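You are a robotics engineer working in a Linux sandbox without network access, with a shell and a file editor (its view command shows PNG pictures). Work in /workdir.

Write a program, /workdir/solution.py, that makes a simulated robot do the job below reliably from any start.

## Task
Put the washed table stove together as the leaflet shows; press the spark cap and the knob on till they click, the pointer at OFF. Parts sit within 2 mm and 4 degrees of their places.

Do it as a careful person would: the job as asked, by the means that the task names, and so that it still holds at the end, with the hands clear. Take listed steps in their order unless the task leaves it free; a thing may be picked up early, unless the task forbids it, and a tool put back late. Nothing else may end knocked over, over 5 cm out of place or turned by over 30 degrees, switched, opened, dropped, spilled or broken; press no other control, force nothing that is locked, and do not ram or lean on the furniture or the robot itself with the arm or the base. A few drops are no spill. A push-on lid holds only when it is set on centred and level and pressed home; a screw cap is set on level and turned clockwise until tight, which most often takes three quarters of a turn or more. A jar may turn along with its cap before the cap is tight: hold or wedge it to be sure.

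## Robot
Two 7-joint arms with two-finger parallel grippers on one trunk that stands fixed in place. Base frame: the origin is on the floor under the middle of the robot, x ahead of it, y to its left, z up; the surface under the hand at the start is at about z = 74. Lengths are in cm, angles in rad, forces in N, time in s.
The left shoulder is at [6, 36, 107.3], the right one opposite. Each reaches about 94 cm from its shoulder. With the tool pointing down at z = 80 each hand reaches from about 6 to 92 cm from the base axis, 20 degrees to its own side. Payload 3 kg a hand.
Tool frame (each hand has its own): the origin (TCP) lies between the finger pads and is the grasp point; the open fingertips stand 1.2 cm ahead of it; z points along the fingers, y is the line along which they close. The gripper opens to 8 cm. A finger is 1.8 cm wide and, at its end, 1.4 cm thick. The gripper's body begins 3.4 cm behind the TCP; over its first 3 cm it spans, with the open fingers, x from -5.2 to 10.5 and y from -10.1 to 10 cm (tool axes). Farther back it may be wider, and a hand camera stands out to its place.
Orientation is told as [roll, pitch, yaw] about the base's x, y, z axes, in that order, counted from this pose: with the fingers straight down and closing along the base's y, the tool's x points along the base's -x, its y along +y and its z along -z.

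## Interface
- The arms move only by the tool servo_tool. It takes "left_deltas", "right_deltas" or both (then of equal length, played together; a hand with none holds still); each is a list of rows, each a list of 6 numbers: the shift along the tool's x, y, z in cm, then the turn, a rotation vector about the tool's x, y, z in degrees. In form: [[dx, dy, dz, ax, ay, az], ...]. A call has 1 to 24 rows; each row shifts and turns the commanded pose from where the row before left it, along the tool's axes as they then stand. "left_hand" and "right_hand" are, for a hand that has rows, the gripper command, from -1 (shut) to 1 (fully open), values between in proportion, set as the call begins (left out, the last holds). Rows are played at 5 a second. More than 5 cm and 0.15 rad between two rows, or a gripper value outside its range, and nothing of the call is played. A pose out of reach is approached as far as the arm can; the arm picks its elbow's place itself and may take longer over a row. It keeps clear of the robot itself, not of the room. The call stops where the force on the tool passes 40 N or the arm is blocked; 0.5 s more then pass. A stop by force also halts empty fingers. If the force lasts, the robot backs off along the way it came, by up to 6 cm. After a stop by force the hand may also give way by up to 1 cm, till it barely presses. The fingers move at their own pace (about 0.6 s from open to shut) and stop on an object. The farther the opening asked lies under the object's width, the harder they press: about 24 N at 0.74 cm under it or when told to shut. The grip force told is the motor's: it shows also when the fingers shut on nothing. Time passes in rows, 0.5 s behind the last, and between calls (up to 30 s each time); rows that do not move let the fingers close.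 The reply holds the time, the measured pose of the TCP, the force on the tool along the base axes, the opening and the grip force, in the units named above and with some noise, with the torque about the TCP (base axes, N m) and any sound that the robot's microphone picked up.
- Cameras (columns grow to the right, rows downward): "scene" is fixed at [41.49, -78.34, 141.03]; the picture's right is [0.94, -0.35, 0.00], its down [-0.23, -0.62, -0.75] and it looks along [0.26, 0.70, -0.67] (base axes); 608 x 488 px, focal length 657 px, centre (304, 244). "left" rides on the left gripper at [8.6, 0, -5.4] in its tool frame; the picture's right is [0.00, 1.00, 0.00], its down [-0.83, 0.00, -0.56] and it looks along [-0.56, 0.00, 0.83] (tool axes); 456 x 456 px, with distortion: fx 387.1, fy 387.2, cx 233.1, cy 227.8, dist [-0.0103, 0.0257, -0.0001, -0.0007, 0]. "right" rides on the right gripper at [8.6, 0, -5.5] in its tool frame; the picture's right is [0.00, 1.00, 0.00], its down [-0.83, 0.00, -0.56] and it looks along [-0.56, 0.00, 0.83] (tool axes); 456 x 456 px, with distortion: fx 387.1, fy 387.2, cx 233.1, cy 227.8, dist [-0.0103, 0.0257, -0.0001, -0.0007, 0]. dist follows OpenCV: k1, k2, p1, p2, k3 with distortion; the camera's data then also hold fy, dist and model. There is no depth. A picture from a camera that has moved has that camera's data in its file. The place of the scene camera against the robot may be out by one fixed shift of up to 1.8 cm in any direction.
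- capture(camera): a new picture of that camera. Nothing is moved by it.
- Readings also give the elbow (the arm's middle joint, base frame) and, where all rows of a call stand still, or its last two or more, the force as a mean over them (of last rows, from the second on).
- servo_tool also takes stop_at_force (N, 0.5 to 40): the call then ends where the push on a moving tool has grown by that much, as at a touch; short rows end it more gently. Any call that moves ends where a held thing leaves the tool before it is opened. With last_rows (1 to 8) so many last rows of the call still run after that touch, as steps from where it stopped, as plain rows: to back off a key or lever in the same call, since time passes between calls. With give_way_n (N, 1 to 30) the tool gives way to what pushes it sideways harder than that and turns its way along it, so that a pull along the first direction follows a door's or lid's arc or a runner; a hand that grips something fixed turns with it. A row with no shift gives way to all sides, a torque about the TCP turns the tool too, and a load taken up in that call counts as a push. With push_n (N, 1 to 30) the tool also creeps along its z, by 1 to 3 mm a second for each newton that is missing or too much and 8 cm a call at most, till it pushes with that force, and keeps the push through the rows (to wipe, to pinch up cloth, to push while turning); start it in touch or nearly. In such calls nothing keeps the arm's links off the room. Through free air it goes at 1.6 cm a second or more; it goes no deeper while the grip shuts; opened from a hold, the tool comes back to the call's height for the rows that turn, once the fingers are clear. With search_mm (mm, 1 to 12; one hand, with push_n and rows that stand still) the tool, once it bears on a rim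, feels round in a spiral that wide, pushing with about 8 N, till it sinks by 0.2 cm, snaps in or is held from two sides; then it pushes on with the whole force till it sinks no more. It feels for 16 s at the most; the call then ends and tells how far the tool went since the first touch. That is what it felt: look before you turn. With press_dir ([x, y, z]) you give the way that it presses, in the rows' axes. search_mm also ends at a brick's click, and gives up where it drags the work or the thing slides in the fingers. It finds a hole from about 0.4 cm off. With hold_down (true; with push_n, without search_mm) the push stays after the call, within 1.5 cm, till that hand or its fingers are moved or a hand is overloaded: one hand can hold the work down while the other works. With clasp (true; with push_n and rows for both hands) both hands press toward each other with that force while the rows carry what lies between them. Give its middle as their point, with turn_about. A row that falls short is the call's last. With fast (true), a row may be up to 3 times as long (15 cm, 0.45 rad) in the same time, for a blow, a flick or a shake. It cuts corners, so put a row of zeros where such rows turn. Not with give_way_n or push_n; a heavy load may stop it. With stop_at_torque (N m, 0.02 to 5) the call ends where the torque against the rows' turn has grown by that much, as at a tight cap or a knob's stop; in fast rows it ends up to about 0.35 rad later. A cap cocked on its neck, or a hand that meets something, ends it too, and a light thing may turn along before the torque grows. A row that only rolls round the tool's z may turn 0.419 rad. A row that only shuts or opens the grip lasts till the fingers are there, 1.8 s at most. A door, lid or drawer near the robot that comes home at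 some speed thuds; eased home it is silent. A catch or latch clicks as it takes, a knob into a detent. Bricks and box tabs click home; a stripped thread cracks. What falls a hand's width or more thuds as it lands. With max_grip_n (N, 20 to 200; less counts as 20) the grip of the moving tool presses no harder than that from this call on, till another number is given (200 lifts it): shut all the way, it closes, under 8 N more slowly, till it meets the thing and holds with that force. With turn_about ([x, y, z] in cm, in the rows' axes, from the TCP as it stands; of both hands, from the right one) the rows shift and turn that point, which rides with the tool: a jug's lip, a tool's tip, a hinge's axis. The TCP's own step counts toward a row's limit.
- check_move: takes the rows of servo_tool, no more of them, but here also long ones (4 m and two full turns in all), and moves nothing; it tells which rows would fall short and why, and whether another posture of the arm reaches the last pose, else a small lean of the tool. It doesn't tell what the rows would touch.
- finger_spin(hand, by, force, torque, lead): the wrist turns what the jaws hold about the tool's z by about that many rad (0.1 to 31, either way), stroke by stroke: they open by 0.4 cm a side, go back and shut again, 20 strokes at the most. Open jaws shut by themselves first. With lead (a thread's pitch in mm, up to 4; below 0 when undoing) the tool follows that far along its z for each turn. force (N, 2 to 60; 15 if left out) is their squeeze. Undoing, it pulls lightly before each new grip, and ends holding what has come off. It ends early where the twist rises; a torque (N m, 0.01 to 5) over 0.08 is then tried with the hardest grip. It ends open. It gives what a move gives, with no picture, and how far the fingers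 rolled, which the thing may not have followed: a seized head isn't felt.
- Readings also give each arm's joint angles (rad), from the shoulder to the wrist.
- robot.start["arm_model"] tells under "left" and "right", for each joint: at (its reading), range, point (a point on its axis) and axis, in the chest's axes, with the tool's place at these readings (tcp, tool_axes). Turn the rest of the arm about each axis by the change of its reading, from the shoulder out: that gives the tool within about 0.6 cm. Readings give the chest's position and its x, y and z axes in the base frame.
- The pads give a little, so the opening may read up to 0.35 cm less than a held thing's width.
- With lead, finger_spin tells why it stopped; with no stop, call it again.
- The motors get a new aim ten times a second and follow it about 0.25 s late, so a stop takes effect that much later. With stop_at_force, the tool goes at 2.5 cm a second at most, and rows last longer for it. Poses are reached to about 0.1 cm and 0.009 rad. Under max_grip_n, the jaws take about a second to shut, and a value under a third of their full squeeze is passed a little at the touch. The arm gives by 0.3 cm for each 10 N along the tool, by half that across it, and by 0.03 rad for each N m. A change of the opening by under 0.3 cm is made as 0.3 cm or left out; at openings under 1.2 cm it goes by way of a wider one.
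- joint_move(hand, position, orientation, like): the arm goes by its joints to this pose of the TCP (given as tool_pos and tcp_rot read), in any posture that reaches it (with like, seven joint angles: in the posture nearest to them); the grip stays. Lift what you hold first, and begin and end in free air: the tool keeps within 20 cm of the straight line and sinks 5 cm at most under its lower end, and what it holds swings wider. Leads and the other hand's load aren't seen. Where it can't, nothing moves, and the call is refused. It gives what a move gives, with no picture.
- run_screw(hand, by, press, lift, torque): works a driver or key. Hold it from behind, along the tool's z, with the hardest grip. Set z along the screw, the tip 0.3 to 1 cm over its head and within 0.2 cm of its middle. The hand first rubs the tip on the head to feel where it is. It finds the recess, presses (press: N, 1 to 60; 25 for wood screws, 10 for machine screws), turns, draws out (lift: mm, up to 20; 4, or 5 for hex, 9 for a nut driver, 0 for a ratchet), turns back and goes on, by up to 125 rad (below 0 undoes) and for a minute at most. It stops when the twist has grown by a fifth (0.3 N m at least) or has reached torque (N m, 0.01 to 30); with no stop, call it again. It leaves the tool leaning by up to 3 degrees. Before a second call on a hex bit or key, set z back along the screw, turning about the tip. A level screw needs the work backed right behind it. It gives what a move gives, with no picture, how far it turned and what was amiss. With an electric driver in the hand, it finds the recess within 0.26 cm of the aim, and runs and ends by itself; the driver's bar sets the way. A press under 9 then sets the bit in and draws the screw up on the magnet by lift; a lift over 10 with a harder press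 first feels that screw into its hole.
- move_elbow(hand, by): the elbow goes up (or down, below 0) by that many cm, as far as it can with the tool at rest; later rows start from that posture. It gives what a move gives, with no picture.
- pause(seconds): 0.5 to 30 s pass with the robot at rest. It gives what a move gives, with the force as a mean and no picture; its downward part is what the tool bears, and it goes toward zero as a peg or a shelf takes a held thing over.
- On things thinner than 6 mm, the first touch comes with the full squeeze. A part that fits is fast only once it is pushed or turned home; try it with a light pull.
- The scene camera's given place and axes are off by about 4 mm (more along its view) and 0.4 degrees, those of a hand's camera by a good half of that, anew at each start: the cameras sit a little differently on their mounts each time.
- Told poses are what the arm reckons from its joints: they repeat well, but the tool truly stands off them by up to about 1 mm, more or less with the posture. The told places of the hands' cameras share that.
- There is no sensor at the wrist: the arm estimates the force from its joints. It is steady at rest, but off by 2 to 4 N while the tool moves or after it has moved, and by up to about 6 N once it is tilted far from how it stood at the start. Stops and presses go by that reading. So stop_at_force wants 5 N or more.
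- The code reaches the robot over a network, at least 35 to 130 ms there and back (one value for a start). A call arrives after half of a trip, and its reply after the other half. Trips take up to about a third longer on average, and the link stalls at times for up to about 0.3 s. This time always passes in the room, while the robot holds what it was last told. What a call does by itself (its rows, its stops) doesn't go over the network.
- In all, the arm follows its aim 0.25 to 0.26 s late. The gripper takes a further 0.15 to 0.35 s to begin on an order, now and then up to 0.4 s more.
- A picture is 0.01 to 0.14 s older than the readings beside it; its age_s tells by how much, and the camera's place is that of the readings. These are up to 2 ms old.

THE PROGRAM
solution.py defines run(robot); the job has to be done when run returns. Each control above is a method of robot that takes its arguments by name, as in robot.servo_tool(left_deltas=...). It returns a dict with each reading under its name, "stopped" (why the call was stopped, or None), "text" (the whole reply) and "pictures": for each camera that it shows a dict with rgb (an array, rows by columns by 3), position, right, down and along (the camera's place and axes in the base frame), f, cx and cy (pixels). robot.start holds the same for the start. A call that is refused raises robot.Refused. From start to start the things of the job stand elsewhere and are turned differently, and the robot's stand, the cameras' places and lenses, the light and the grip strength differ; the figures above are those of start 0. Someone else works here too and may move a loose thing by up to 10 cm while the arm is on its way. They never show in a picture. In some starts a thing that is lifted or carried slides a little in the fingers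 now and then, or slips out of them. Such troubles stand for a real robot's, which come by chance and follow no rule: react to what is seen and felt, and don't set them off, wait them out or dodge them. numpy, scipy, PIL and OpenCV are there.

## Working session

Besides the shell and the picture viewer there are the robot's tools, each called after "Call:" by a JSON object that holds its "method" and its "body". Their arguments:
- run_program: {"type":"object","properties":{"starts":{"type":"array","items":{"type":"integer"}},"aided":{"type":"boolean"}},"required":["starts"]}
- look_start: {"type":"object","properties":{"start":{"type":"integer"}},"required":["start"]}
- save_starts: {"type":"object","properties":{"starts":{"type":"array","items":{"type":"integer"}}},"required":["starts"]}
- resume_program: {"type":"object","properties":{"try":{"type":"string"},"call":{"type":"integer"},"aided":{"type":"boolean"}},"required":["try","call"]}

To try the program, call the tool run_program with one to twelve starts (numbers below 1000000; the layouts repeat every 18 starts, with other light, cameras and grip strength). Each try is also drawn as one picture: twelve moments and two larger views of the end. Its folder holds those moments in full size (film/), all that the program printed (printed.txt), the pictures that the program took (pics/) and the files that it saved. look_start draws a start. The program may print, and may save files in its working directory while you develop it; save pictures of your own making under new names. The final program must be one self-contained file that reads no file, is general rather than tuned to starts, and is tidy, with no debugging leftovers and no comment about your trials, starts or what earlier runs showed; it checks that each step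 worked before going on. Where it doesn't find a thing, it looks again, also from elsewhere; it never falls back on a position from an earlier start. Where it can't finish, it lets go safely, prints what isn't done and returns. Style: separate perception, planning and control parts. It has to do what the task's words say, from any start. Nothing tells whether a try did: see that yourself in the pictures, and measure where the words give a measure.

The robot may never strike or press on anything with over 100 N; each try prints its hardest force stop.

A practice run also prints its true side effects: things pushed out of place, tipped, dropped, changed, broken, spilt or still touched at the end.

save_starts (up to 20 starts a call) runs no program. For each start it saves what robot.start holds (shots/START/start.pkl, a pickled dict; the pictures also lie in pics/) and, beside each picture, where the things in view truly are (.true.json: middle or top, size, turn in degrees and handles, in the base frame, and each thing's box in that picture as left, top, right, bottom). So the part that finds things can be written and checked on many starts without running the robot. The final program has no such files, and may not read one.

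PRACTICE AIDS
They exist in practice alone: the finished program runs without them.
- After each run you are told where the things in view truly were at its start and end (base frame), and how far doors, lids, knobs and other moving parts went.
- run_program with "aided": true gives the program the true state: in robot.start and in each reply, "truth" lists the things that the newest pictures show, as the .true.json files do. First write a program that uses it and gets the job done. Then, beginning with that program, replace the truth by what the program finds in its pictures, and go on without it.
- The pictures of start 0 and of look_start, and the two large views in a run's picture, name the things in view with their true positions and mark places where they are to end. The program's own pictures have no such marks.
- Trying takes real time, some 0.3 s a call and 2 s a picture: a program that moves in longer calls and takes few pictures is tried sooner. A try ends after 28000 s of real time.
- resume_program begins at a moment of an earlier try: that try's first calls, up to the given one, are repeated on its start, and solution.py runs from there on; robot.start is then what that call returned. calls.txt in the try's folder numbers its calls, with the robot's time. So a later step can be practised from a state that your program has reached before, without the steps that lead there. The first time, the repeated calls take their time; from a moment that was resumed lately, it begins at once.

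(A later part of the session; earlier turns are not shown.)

View /workdir/dev/m1.png

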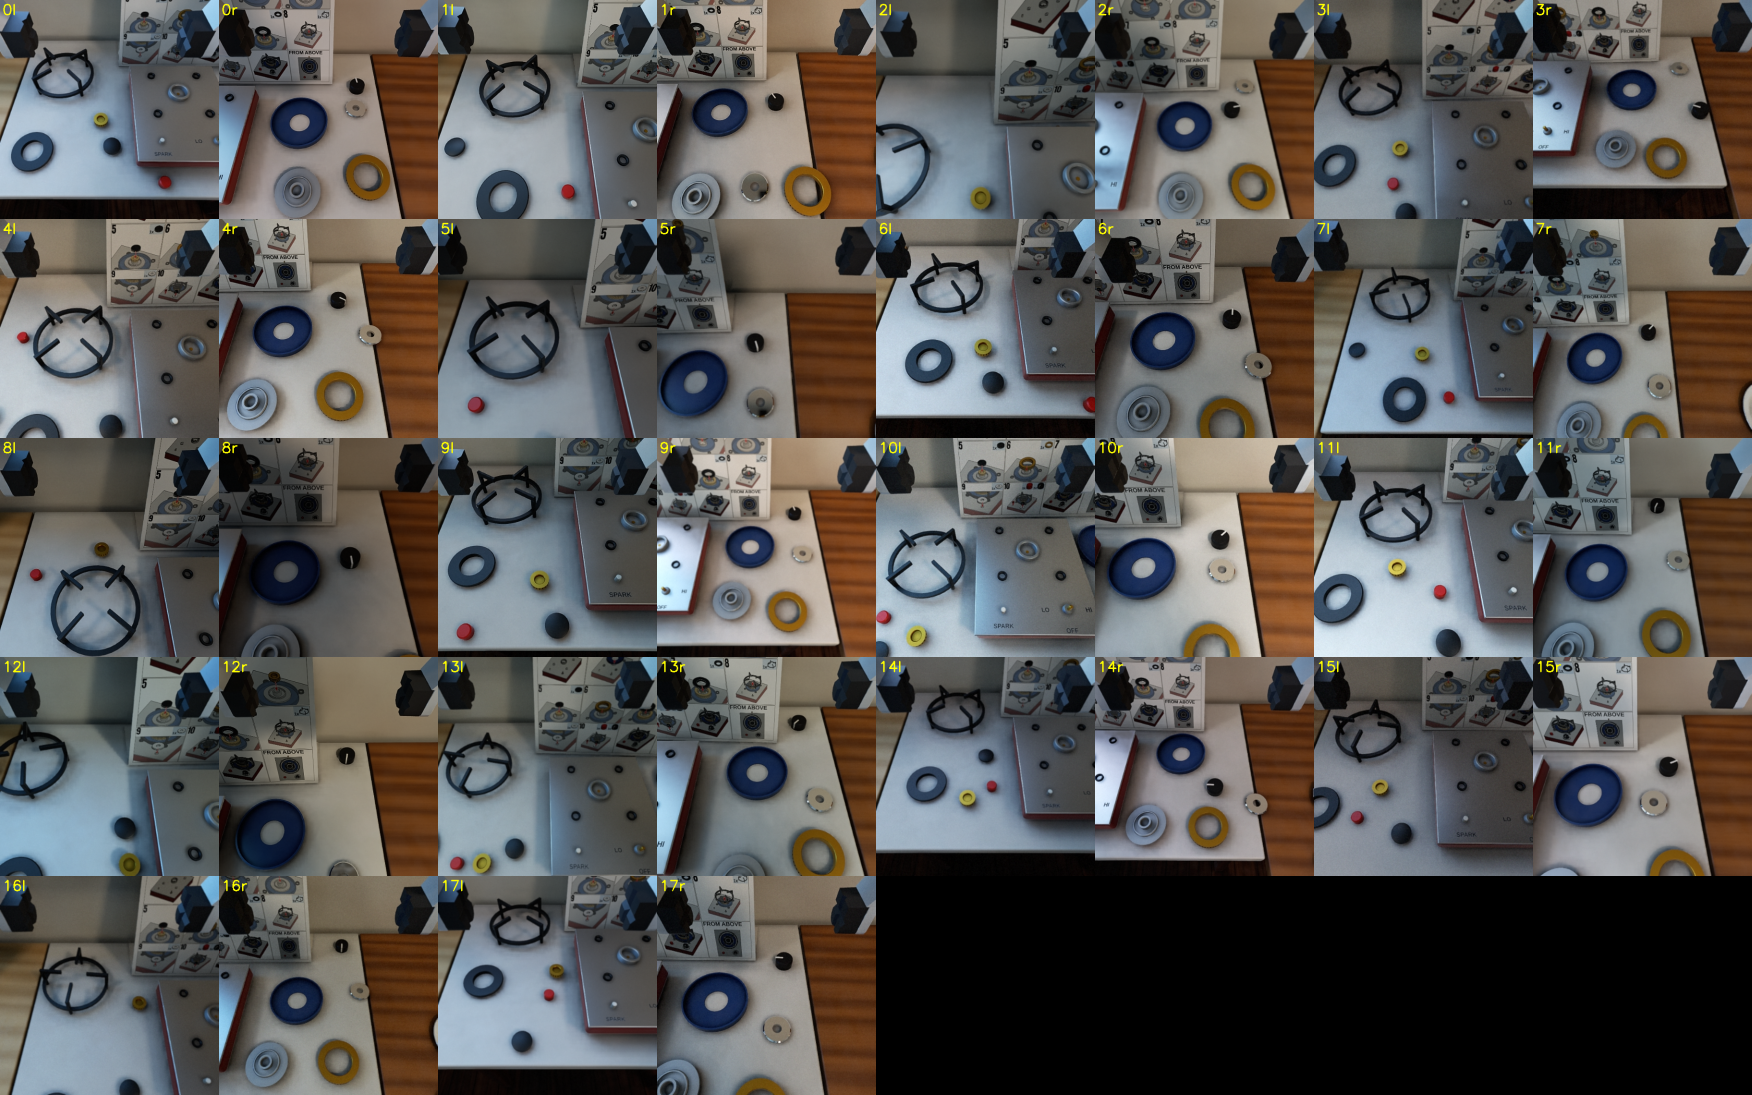

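```bash
cd /workdir; python3 -c "
import pickle
x=pickle.load(open('dev/cal0.pkl','rb')); print({k:round(float(v),3) for k,v in x.items() if k[0]!='v'})
d=pickle.load(open('runs/007_start0/body2.pkl','rb')); print({k:v for k,v in d['pic'].items() if k!='rgb'}); print(d['rep'].keys()); print(d['rep']['truth'][:2])
s=pickle.load(open('shots/0/start.pkl','rb')); print(s.keys()); print(s['arm_model']['left'])
"; cd dev; python3 t3.py dish body lcrown bezel knob scrown disc ring cap; cat ../runs/007_start0/printed.txt | head -70; sed -n '/^def run/,$p' ../runs/007_start0/solution.py
```

```text
{'X': 70.987, 'Y': -4.056, 'Z': 79.01, 'yaw': -0.003, 's': 5.504, 'so': 0.907, 'si': 0.551, 'sc': 0.153, 'sh': 0.478, 'co': 2.301, 'ci': 1.633, 'ch': 1.191, 'cc': 0.156, 'cci': 0.153, 'px': -11.782, 'py': -5.2, 'bo': 0.804, 'bh': 0.704, 'bc': 0.166, 'po': 0.272, 'ph': 2.006, 'pc': 0.072, 'tx': -11.977, 'ty': 5.795, 'to': 0.4, 'th': 1.188, 'tc': 0.089, 'r0': -0.09, 'r1': 0.034, 'r2': 0.012, 'r3': -0.002, 'r4': 0.002, 'r5': -0.002, 'r6': -0.0, 'l0': -0.224, 'l1': -0.06, 'l2': -0.188, 'l3': 0.001, 'l4': 0.008, 'l5': 0.006, 'l6': 0.003}
{'position': array([62.37, -3.96, 90.81]), 'right': array([5.7e-03, 1.0e+00, 5.0e-04]), 'down': array([ 0.8231, -0.0049,  0.568 ]), 'along': array([ 0.5679, -0.0028, -0.8231]), 'f': 387.1, 'cx': 233.1, 'cy': 227.8, 'fy': 387.2, 'dist': array([-0.0103,  0.0257, -0.0001, -0.0007,  0.    ]), 'model': 'radial', 'age_s': 0.043}
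dict_keys(['stopped', 'text', 'taken', 'truth'])
[{'name': 'blue spill dish', 'centre': [71.0, -4.0, 79.7], 'size': [13.2, 13.2, 1.4], 'yaw': -96.0, 'tilt': 0, 'foot_top_z': [79.0, 80.4]}, {'name': 'burner body', 'centre': [71.0, -3.9, 83.6], 'size': [8.4, 8.4, 2.9], 'yaw': -134.0, 'tilt': 0, 'foot_top_z': [82.1, 85.1]}]
dict_keys(['stopped', 'text', 'time_s', 'left_tool_pos', 'left_tcp_rot', 'left_ft_force', 'left_moment', 'left_grip_width', 'left_grasp_force', 'left_joint angles', 'left_elbow', 'right_tool_pos', 'right_tcp_rot', 'right_ft_force', 'right_moment', 'right_grip_width', 'right_grasp_force', 'right_joint angles', 'right_elbow', 'chest position', 'chest axes', 'pictures', 'arm_model'])
{'at': [0.38502, -0.06964, 0.08465, 2.1567, 0.0075, 1.05418, 0.46932], 'range': [[-2.86234, 2.86234], [-1.72788, 1.72788], [-2.86234, 2.86234], [0.10472, 3.03687], [-2.86234, 2.86234], [-0.57596, 3.12414], [-3.64774, 2.07694]], 'point': [[6.0, 36.0, 0.0], [6.0, 36.0, 0.0], [3.96, 36.83, 31.52], [11.3, 33.1, 32.1], [44.75, 16.21, 20.3], [44.75, 16.21, 20.3], [52.61, 12.25, 9.61]], 'axis': [[0.0, 0.0, -1.0], [0.3756, 0.9268, 0.0], [0.0644, -0.0261, -0.9976], [0.4524, 0.8918, 0.0059], [-0.7768, 0.3908, 0.4939], [0.4491, 0.8935, -0.0006], [0.0002, 0.0006, 1.0]], 'slides': [False, False, False, False, False, False, False], 'tcp': [52.6, 12.25, -0.39], 'tool_axes': [[-1.0, -0.0035, 0.0002], [-0.0035, 1.0, -0.0006], [-0.0002, -0.0006, -1.0]]}
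n 734 med 0.145
dish {'R': 6.58, 'H': 1.364, 'ri': 6.277, 't': 0.258, 'h': 2.376, 'Z': 74.0, 'x0': 73.039, 'y0': -25.132}
n 748 med 0.192
body {'R': 4.175, 'a': 1.111, 'b': 1.631, 'ro': 2.682, 'ri': 2.342, 'c': 2.073, 'rc': 0.147, 'to': 1.293, 'ti': 0.846, 'tc': 0.123, 'H': 2.931, 'Z': 74.001, 'x0': 57.604, 'y0': -26.203}
n 486 med 0.164
lcrown {'R': 4.174, 'H': 1.494, 'ri': 2.775, 'c': 0.093, 'Z': 74.0, 'x0': 60.5, 'y0': -39.52}
n 631 med 0.231
bezel {'R': 2.595, 'H': 0.63, 'ri': 0.873, 'c': 0.197, 'cz': 0.207, 'Z': 73.999, 'x0': 77.019, 'y0': -38.722}
n 377 med 0.297
knob {'R': 2.004, 'H': 2.129, 'c': 0.079, 'R2': 1.871, 'Z': 73.999, 'x0': 83.715, 'y0': -39.51}
n 586 med 0.344
scrown {'R': 1.644, 'H': 2.012, 'a': 1.021, 's': 0.65, 'ri': 0.874, 'c': 0.103, 'd': 1.09, 'Z': 74.001, 'x0': 66.171, 'y0': 13.754}
n 318 med 0.326
disc {'R': 1.887, 'a': 0.638, 'b': 1.12, 'Z': 74.001, 'x0': 59.966, 'y0': 11.262}
n 404 med 0.139
ring {'R': 4.405, 'a': 0.641, 'H': 1.132, 'ri': 2.373, 'c': 0.144, 'Z': 74.001, 'x0': 58.84, 'y0': 28.216}
n 151 med 0.237
cap {'R': 1.098, 'H': 1.609, 'c': 0.196, 'Z': 74.0, 'x0': 52.526, 'y0': 1.12}
   truth blue spill dish [73.1, -25.1, 74.7] -96.0 0 [74.0, 75.4]
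dish at [73.09, -31.57, 75.49] [-0.002, 0.002, 0.0] Fz 0.4 w 3.02 0.0  []
 grip [73.08, -31.57, 75.48] [0.0, 0.002, 0.002] Fz 0.3 w 0.23 23.7  []
 over [71.04, -10.46, 83.61] [0.0, 0.0, -0.002] Fz -2.5 w 0.23 23.6  []
   truth blue spill dish [71.1, -4.0, 82.7] -97.0 1 [82.0, 83.5]
 down [70.91, -10.45, 80.48] [0.002, 0.0, 0.007] Fz 3.1 w 0.23 23.3  []
 open [70.9, -10.46, 80.42] [0.003, 0.002, 0.007] Fz 1.3 w 3.04 0.1 stopped in row 1 (right hand): the force on the tool passed  []
   truth blue spill dish [71.0, -4.0, 79.7] -96.0 0 [79.0, 80.4]
   truth burner body [57.6, -26.2, 75.4] -134.0 0 [74.0, 76.9]
body at [57.57, -26.27, 77.29] [0.004, 0.002, -0.001] Fz 1.3 w 4.52 0.3  []
 grip [57.56, -26.27, 77.29] [0.002, 0.002, -0.001] Fz 1.2 w 2.5 24.3  []
 over [70.98, -3.99, 85.35] [0.0, -0.007, -0.005] Fz -1.7 w 2.5 23.9  []
   truth burner body [71.0, -3.9, 83.6] -134.0 0 [82.1, 85.1]
 down [71.0, -4.07, 82.34] [-0.005, -0.005, -0.003] Fz 4.0 w 2.5 24.2  []
 open [71.0, -4.06, 82.34] [-0.007, -0.004, -0.003] Fz 0.9 w 4.5 0.0  []
   truth burner body [71.0, -4.0, 80.5] -134.0 0 [79.1, 82.0]
   truth small brass crown [66.2, 13.8, 75.0] -85.0 0 [74.0, 76.0]
sc at [66.17, 13.81, 76.16] [0.0, 0.0, 0.003] Fz 2.8 w 5.51 0.0  []
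 grip [66.17, 13.81, 76.17] [0.0, 0.0, 0.003] Fz 2.2 w 3.22 24.4  []
 over [71.02, -4.09, 86.2] [0.0, 0.0, -0.005] Fz 1.6 w 3.22 23.6  []
   truth small brass crown [71.0, -4.2, 85.1] -85.0 0 [84.0, 86.1]
 down [71.05, -3.89, 83.14] [-0.002, 0.0, -0.005] Fz 5.6 w 3.25 23.8  []
 open [71.05, -3.89, 82.95] [-0.004, 0.0, -0.005] Fz 3.5 w 5.54 0.0  []
   truth small brass crown [71.1, -4.0, 82.0] -85.0 0 [81.0, 83.0]
   truth small flame disc [60.0, 11.3, 74.6] 5.0 0 [74.0, 75.2]
disc at [60.0, 11.36, 75.54] [0.0, 0.0, -1.573] Fz 2.4 w 5.82 0.2  []
 grip [59.99, 11.36, 75.54] [0.0, 0.0, -1.573] Fz 2.4 w 3.69 23.7  []
 over [70.95, -3.98, 86.89] [-0.002, 0.0, -1.046] Fz 1.4 w 3.69 23.5  []
   truth small flame disc [70.9, -4.1, 85.9] 35.0 0 [85.3, 86.5]
 down [71.11, -3.97, 83.97] [-0.002, -0.002, -1.046] Fz 7.6 w 3.69 24.6  []
 open [71.12, -3.97, 83.97] [-0.002, 0.0, -1.046] Fz 2.1 w 5.77 0.0  []
   truth small flame disc [71.0, -4.0, 83.0] 36.0 0 [82.4, 83.6]
   truth large brass crown [60.5, -39.5, 74.7] 108.0 0 [74.0, 75.5]
lc at [60.47, -39.53, 76.18] [0.004, 0.002, -0.001] Fz -0.4 w 1.3 0.0  []
 grip [60.45, -39.53, 76.19] [0.0, -0.007, -0.001] Fz 1.8 w 2.73 0.1  []
 over [71.02, -3.99, 88.08] [0.003, 0.0, 0.002] Fz -1.7 w 2.73 0.0  []
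   truth large brass crown [71.0, -4.0, 86.7] 108.0 0 [85.9, 87.5]
 down [70.94, -3.99, 85.05] [0.003, 0.0, 0.002] Fz 0.0 w 2.73 0.1  []
 open [71.0, -4.05, 85.12] [-0.001, 0.0, 0.002] Fz -0.3 w 1.33 0.0  []
   truth large brass crown [70.6, -4.1, 81.7] 111.0 4 [80.6, 82.8]
   truth black flame ring [58.9, 28.3, 74.5] -32.0 0 [74.0, 75.1]
rg at [58.85, 28.22, 75.86] [0.0, 0.0, 0.003] Fz 3.3 w 0.7 0.1  []
 grip [58.82, 28.22, 75.98] [-0.002, 0.0, 0.003] Fz 3.0 w 1.77 0.0  []
 over [71.04, -4.02, 88.03] [0.0, 0.0, 0.002] Fz 1.1 w 1.79 0.0  []
   truth black flame ring [71.0, -4.1, 86.6] -31.0 0 [86.0, 87.2]
 down [71.02, -3.92, 85.03] [0.0, 0.0, 0.003] Fz 0.7 w 1.79 0.1  []
 open [71.01, -3.91, 85.07] [0.0, 0.0, 0.003] Fz 2.1 w 0.6 0.1  []
   truth black flame ring [70.4, -4.2, 82.4] -30.0 4 [81.4, 83.4]
   truth pan support [80.3, 24.2, 77.0] 87.0 0 [74.0, 80.1]
pan at [80.32, 24.22, 79.94] [0.007, 0.0, -0.85] Fz 1.7 w 2.0 0.1  []
 grip [80.28, 24.23, 79.94] [0.005, 0.0, -0.85] Fz 1.8 w 3.38 0.0  []
 over [71.02, -4.0, 88.01] [-0.002, -0.005, -0.787] Fz -1.2 w 3.38 0.0  []
   truth pan support [70.8, -4.0, 85.1] 90.0 1 [81.9, 88.4]
 down [71.25, -4.02, 85.0] [0.0, -0.01, -0.789] Fz 3.5 w 3.38 0.1  []
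 open [71.23, -4.03, 84.86] [0.0, -0.007, -0.789] Fz 2.6 w 2.0 0.0  []
   truth pan support [71.1, -4.1, 82.0] 90.0 0 [79.0, 85.1]
   truth chrome bezel [77.0, -38.7, 74.3] -82.0 0 [74.0, 74.7]
bz at [76.96, -38.63, 75.24] [0.002, -0.002, 0.004] Fz 0.5 w 7.02 0.0  []
 grip [76.98, -38.68, 75.24] [0.003, 0.003, 0.003] Fz -0.2 w 5.04 24.3  []
 over [59.29, -9.2, 83.3] [0.0, -0.005, 0.003] Fz -0.1 w 5.04 24.1  []
   truth chrome bezel [59.3, -9.2, 82.4] -82.0 1 [82.0, 82.8]
 down [59.18, -9.13, 80.23] [0.0, -0.005, 0.003] Fz 0.4 w 5.04 23.5 stopped in row 11 (right hand): the force on the tool change []
 open [59.15, -9.22, 80.23] [0.0, -0.005, 0.003] Fz 0.5 w 7.05 0.1  []
   truth chrome bezel [59.2, -9.2, 79.3] -82.0 0 [79.0, 79.7]
   truth red spark cap [52.5, 1.2, 74.8] 92.0 0 [74.0, 75.6]
cap at [52.51, 1.22, 76.06] [0.001, 0.002, 0.0] Fz 2.7 w 4.5 0.1  []
 grip [52.51, 1.22, 76.06] [0.001, 0.002, 0.0] Fz 2.7 w 2.11 24.0  []
 over [58.99, 1.87, 84.34] [-0.002, 0.003, 0.0] Fz 2.6 w 2.11 23.9  []
   truth red spark cap [59.0, 1.7, 83.1] 92.0 0 [82.3, 83.9]
 down [59.07, 1.91, 82.04] [-0.002, 0.003, 0.0] Fz 3.5 w 2.11 24.6 stopped in row 9 (left hand): the force on the tool changed  []
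def run(robot):
    b=Bot2(robot); C=np.array([71,-4,79.])
    W=lambda w:w/4-1
    b.go('left',[([40,42,100],down())])
    def say(tag):
        l=b.last; print(tag,l[h+'_tool_pos'],l[h+'_tcp_rot'],'Fz',l[h+'_ft_force'][2],'w',l[h+'_grip_width'],l[h+'_grasp_force'],(l['stopped'] or '')[:60],[x for x in l['text'].split('\n') if 'sound' in x or 'hear' in x])
    def do(h_,N,tag,tip,pre,shut,to,yaw=0,yaw2=0,off=(0,0),pitch=0,press=False):
        nonlocal h; h=h_
        c,a=b.truth(N,h) or b.truth(N,'scene'); Q=lambda y:Rot.from_euler('z',y,degrees=True).as_matrix()
        p=c*[1,1,0]+Q(yaw)@[*off,74+tip+1.2]; R=down(yaw,pitch)
        b.via(h,p+[0,0,5],R,grip=W(pre),z=89); b.shot(h,tag+'0'); b.settle(h,p+[0,0,5],R,1); b.go(h,[(b.aim[h][0]-[0,0,5],None)],step=0.5,stop_at_force=8); say(tag+' at')
        b.still(h,6,W(shut)); say(' grip'); b.shot(h,tag+'1')
        q=C+to+Q(yaw2)@[*off,tip+1.2]; R=down(yaw2,pitch)
        b.via(h,q+[0,0,3],R,z=89); b.settle(h,q+[0,0,3],R,2); say(' over'); b.shot(h,tag+'2'); c,_=b.truth(N,h)
        e=(C+to-c)*[1,1,0]; e*=np.abs(e)>0.06
        b.go(h,[(b.aim[h][0]+e,None)]); b.go(h,[(b.aim[h][0]-[0,0,3.0 if tag in('lc','rg') else 3.3],None)],step=0.3,stop_at_force=7); say(' down'); b.shot(h,tag+'3')
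        b.still(h,5,W(pre)); say(' open'); b.go(h,[(q+[0,0,5],None)]); b.shot(h,tag+'4'); b.truth(N,h)
        if press:
            b.go(h,[(C+to+[0,0,press+2.6],down(yaw2))],grip=-1); b.go(h,[(C+to+[0,0,press+0.8],None)],step=0.3,stop_at_force=6); say(' touch')
            b.still(h,8,push_n=28); say(' push'); print(b.last['text'][-200:]); b.aim[h]=b.pose(h); b.go(h,[(q+[0,0,5],None)],grip=1); b.shot(h,tag+'5'); b.truth(N,h)
        b.via(h,[45,40*(1 if h=='left' else -1),100],down(),z=92)
    h=None
    do('right','blue spill dish','dish',0.4,3,0,[0,0,0],off=(0,-6.45))
    do('right','burner body','body',2.1,4.5,0,[0,0,0.1])
    do('left','small brass crown','sc',1.05,5.5,0,[0,0,2.0])
    do('left','small flame disc','disc',0.3,5.8,0,[0,0,3.4],yaw=-90,yaw2=-60)
    do('right','large brass crown','lc',1.0,1.3,4.4,[0,0,3.8])
    do('left','black flame ring','rg',0.7,0.6,3.6,[0,0,4.1])
    do('left','pan support','pan',4.8,2,4.8,[0,0,0],yaw=-48.4,yaw2=-45)
    do('right','chrome bezel','bz',0.12,7,0,[-11.8,-5.2,0])
    do('left','red spark cap','cap',0.8,4.5,0,[-12,5.8,0.3],press=1.9)
    do('right','stove knob','kb',1.0,6,0,[-11.8,-5.2,0.7],yaw=-50,yaw2=121,press=2.9)
```

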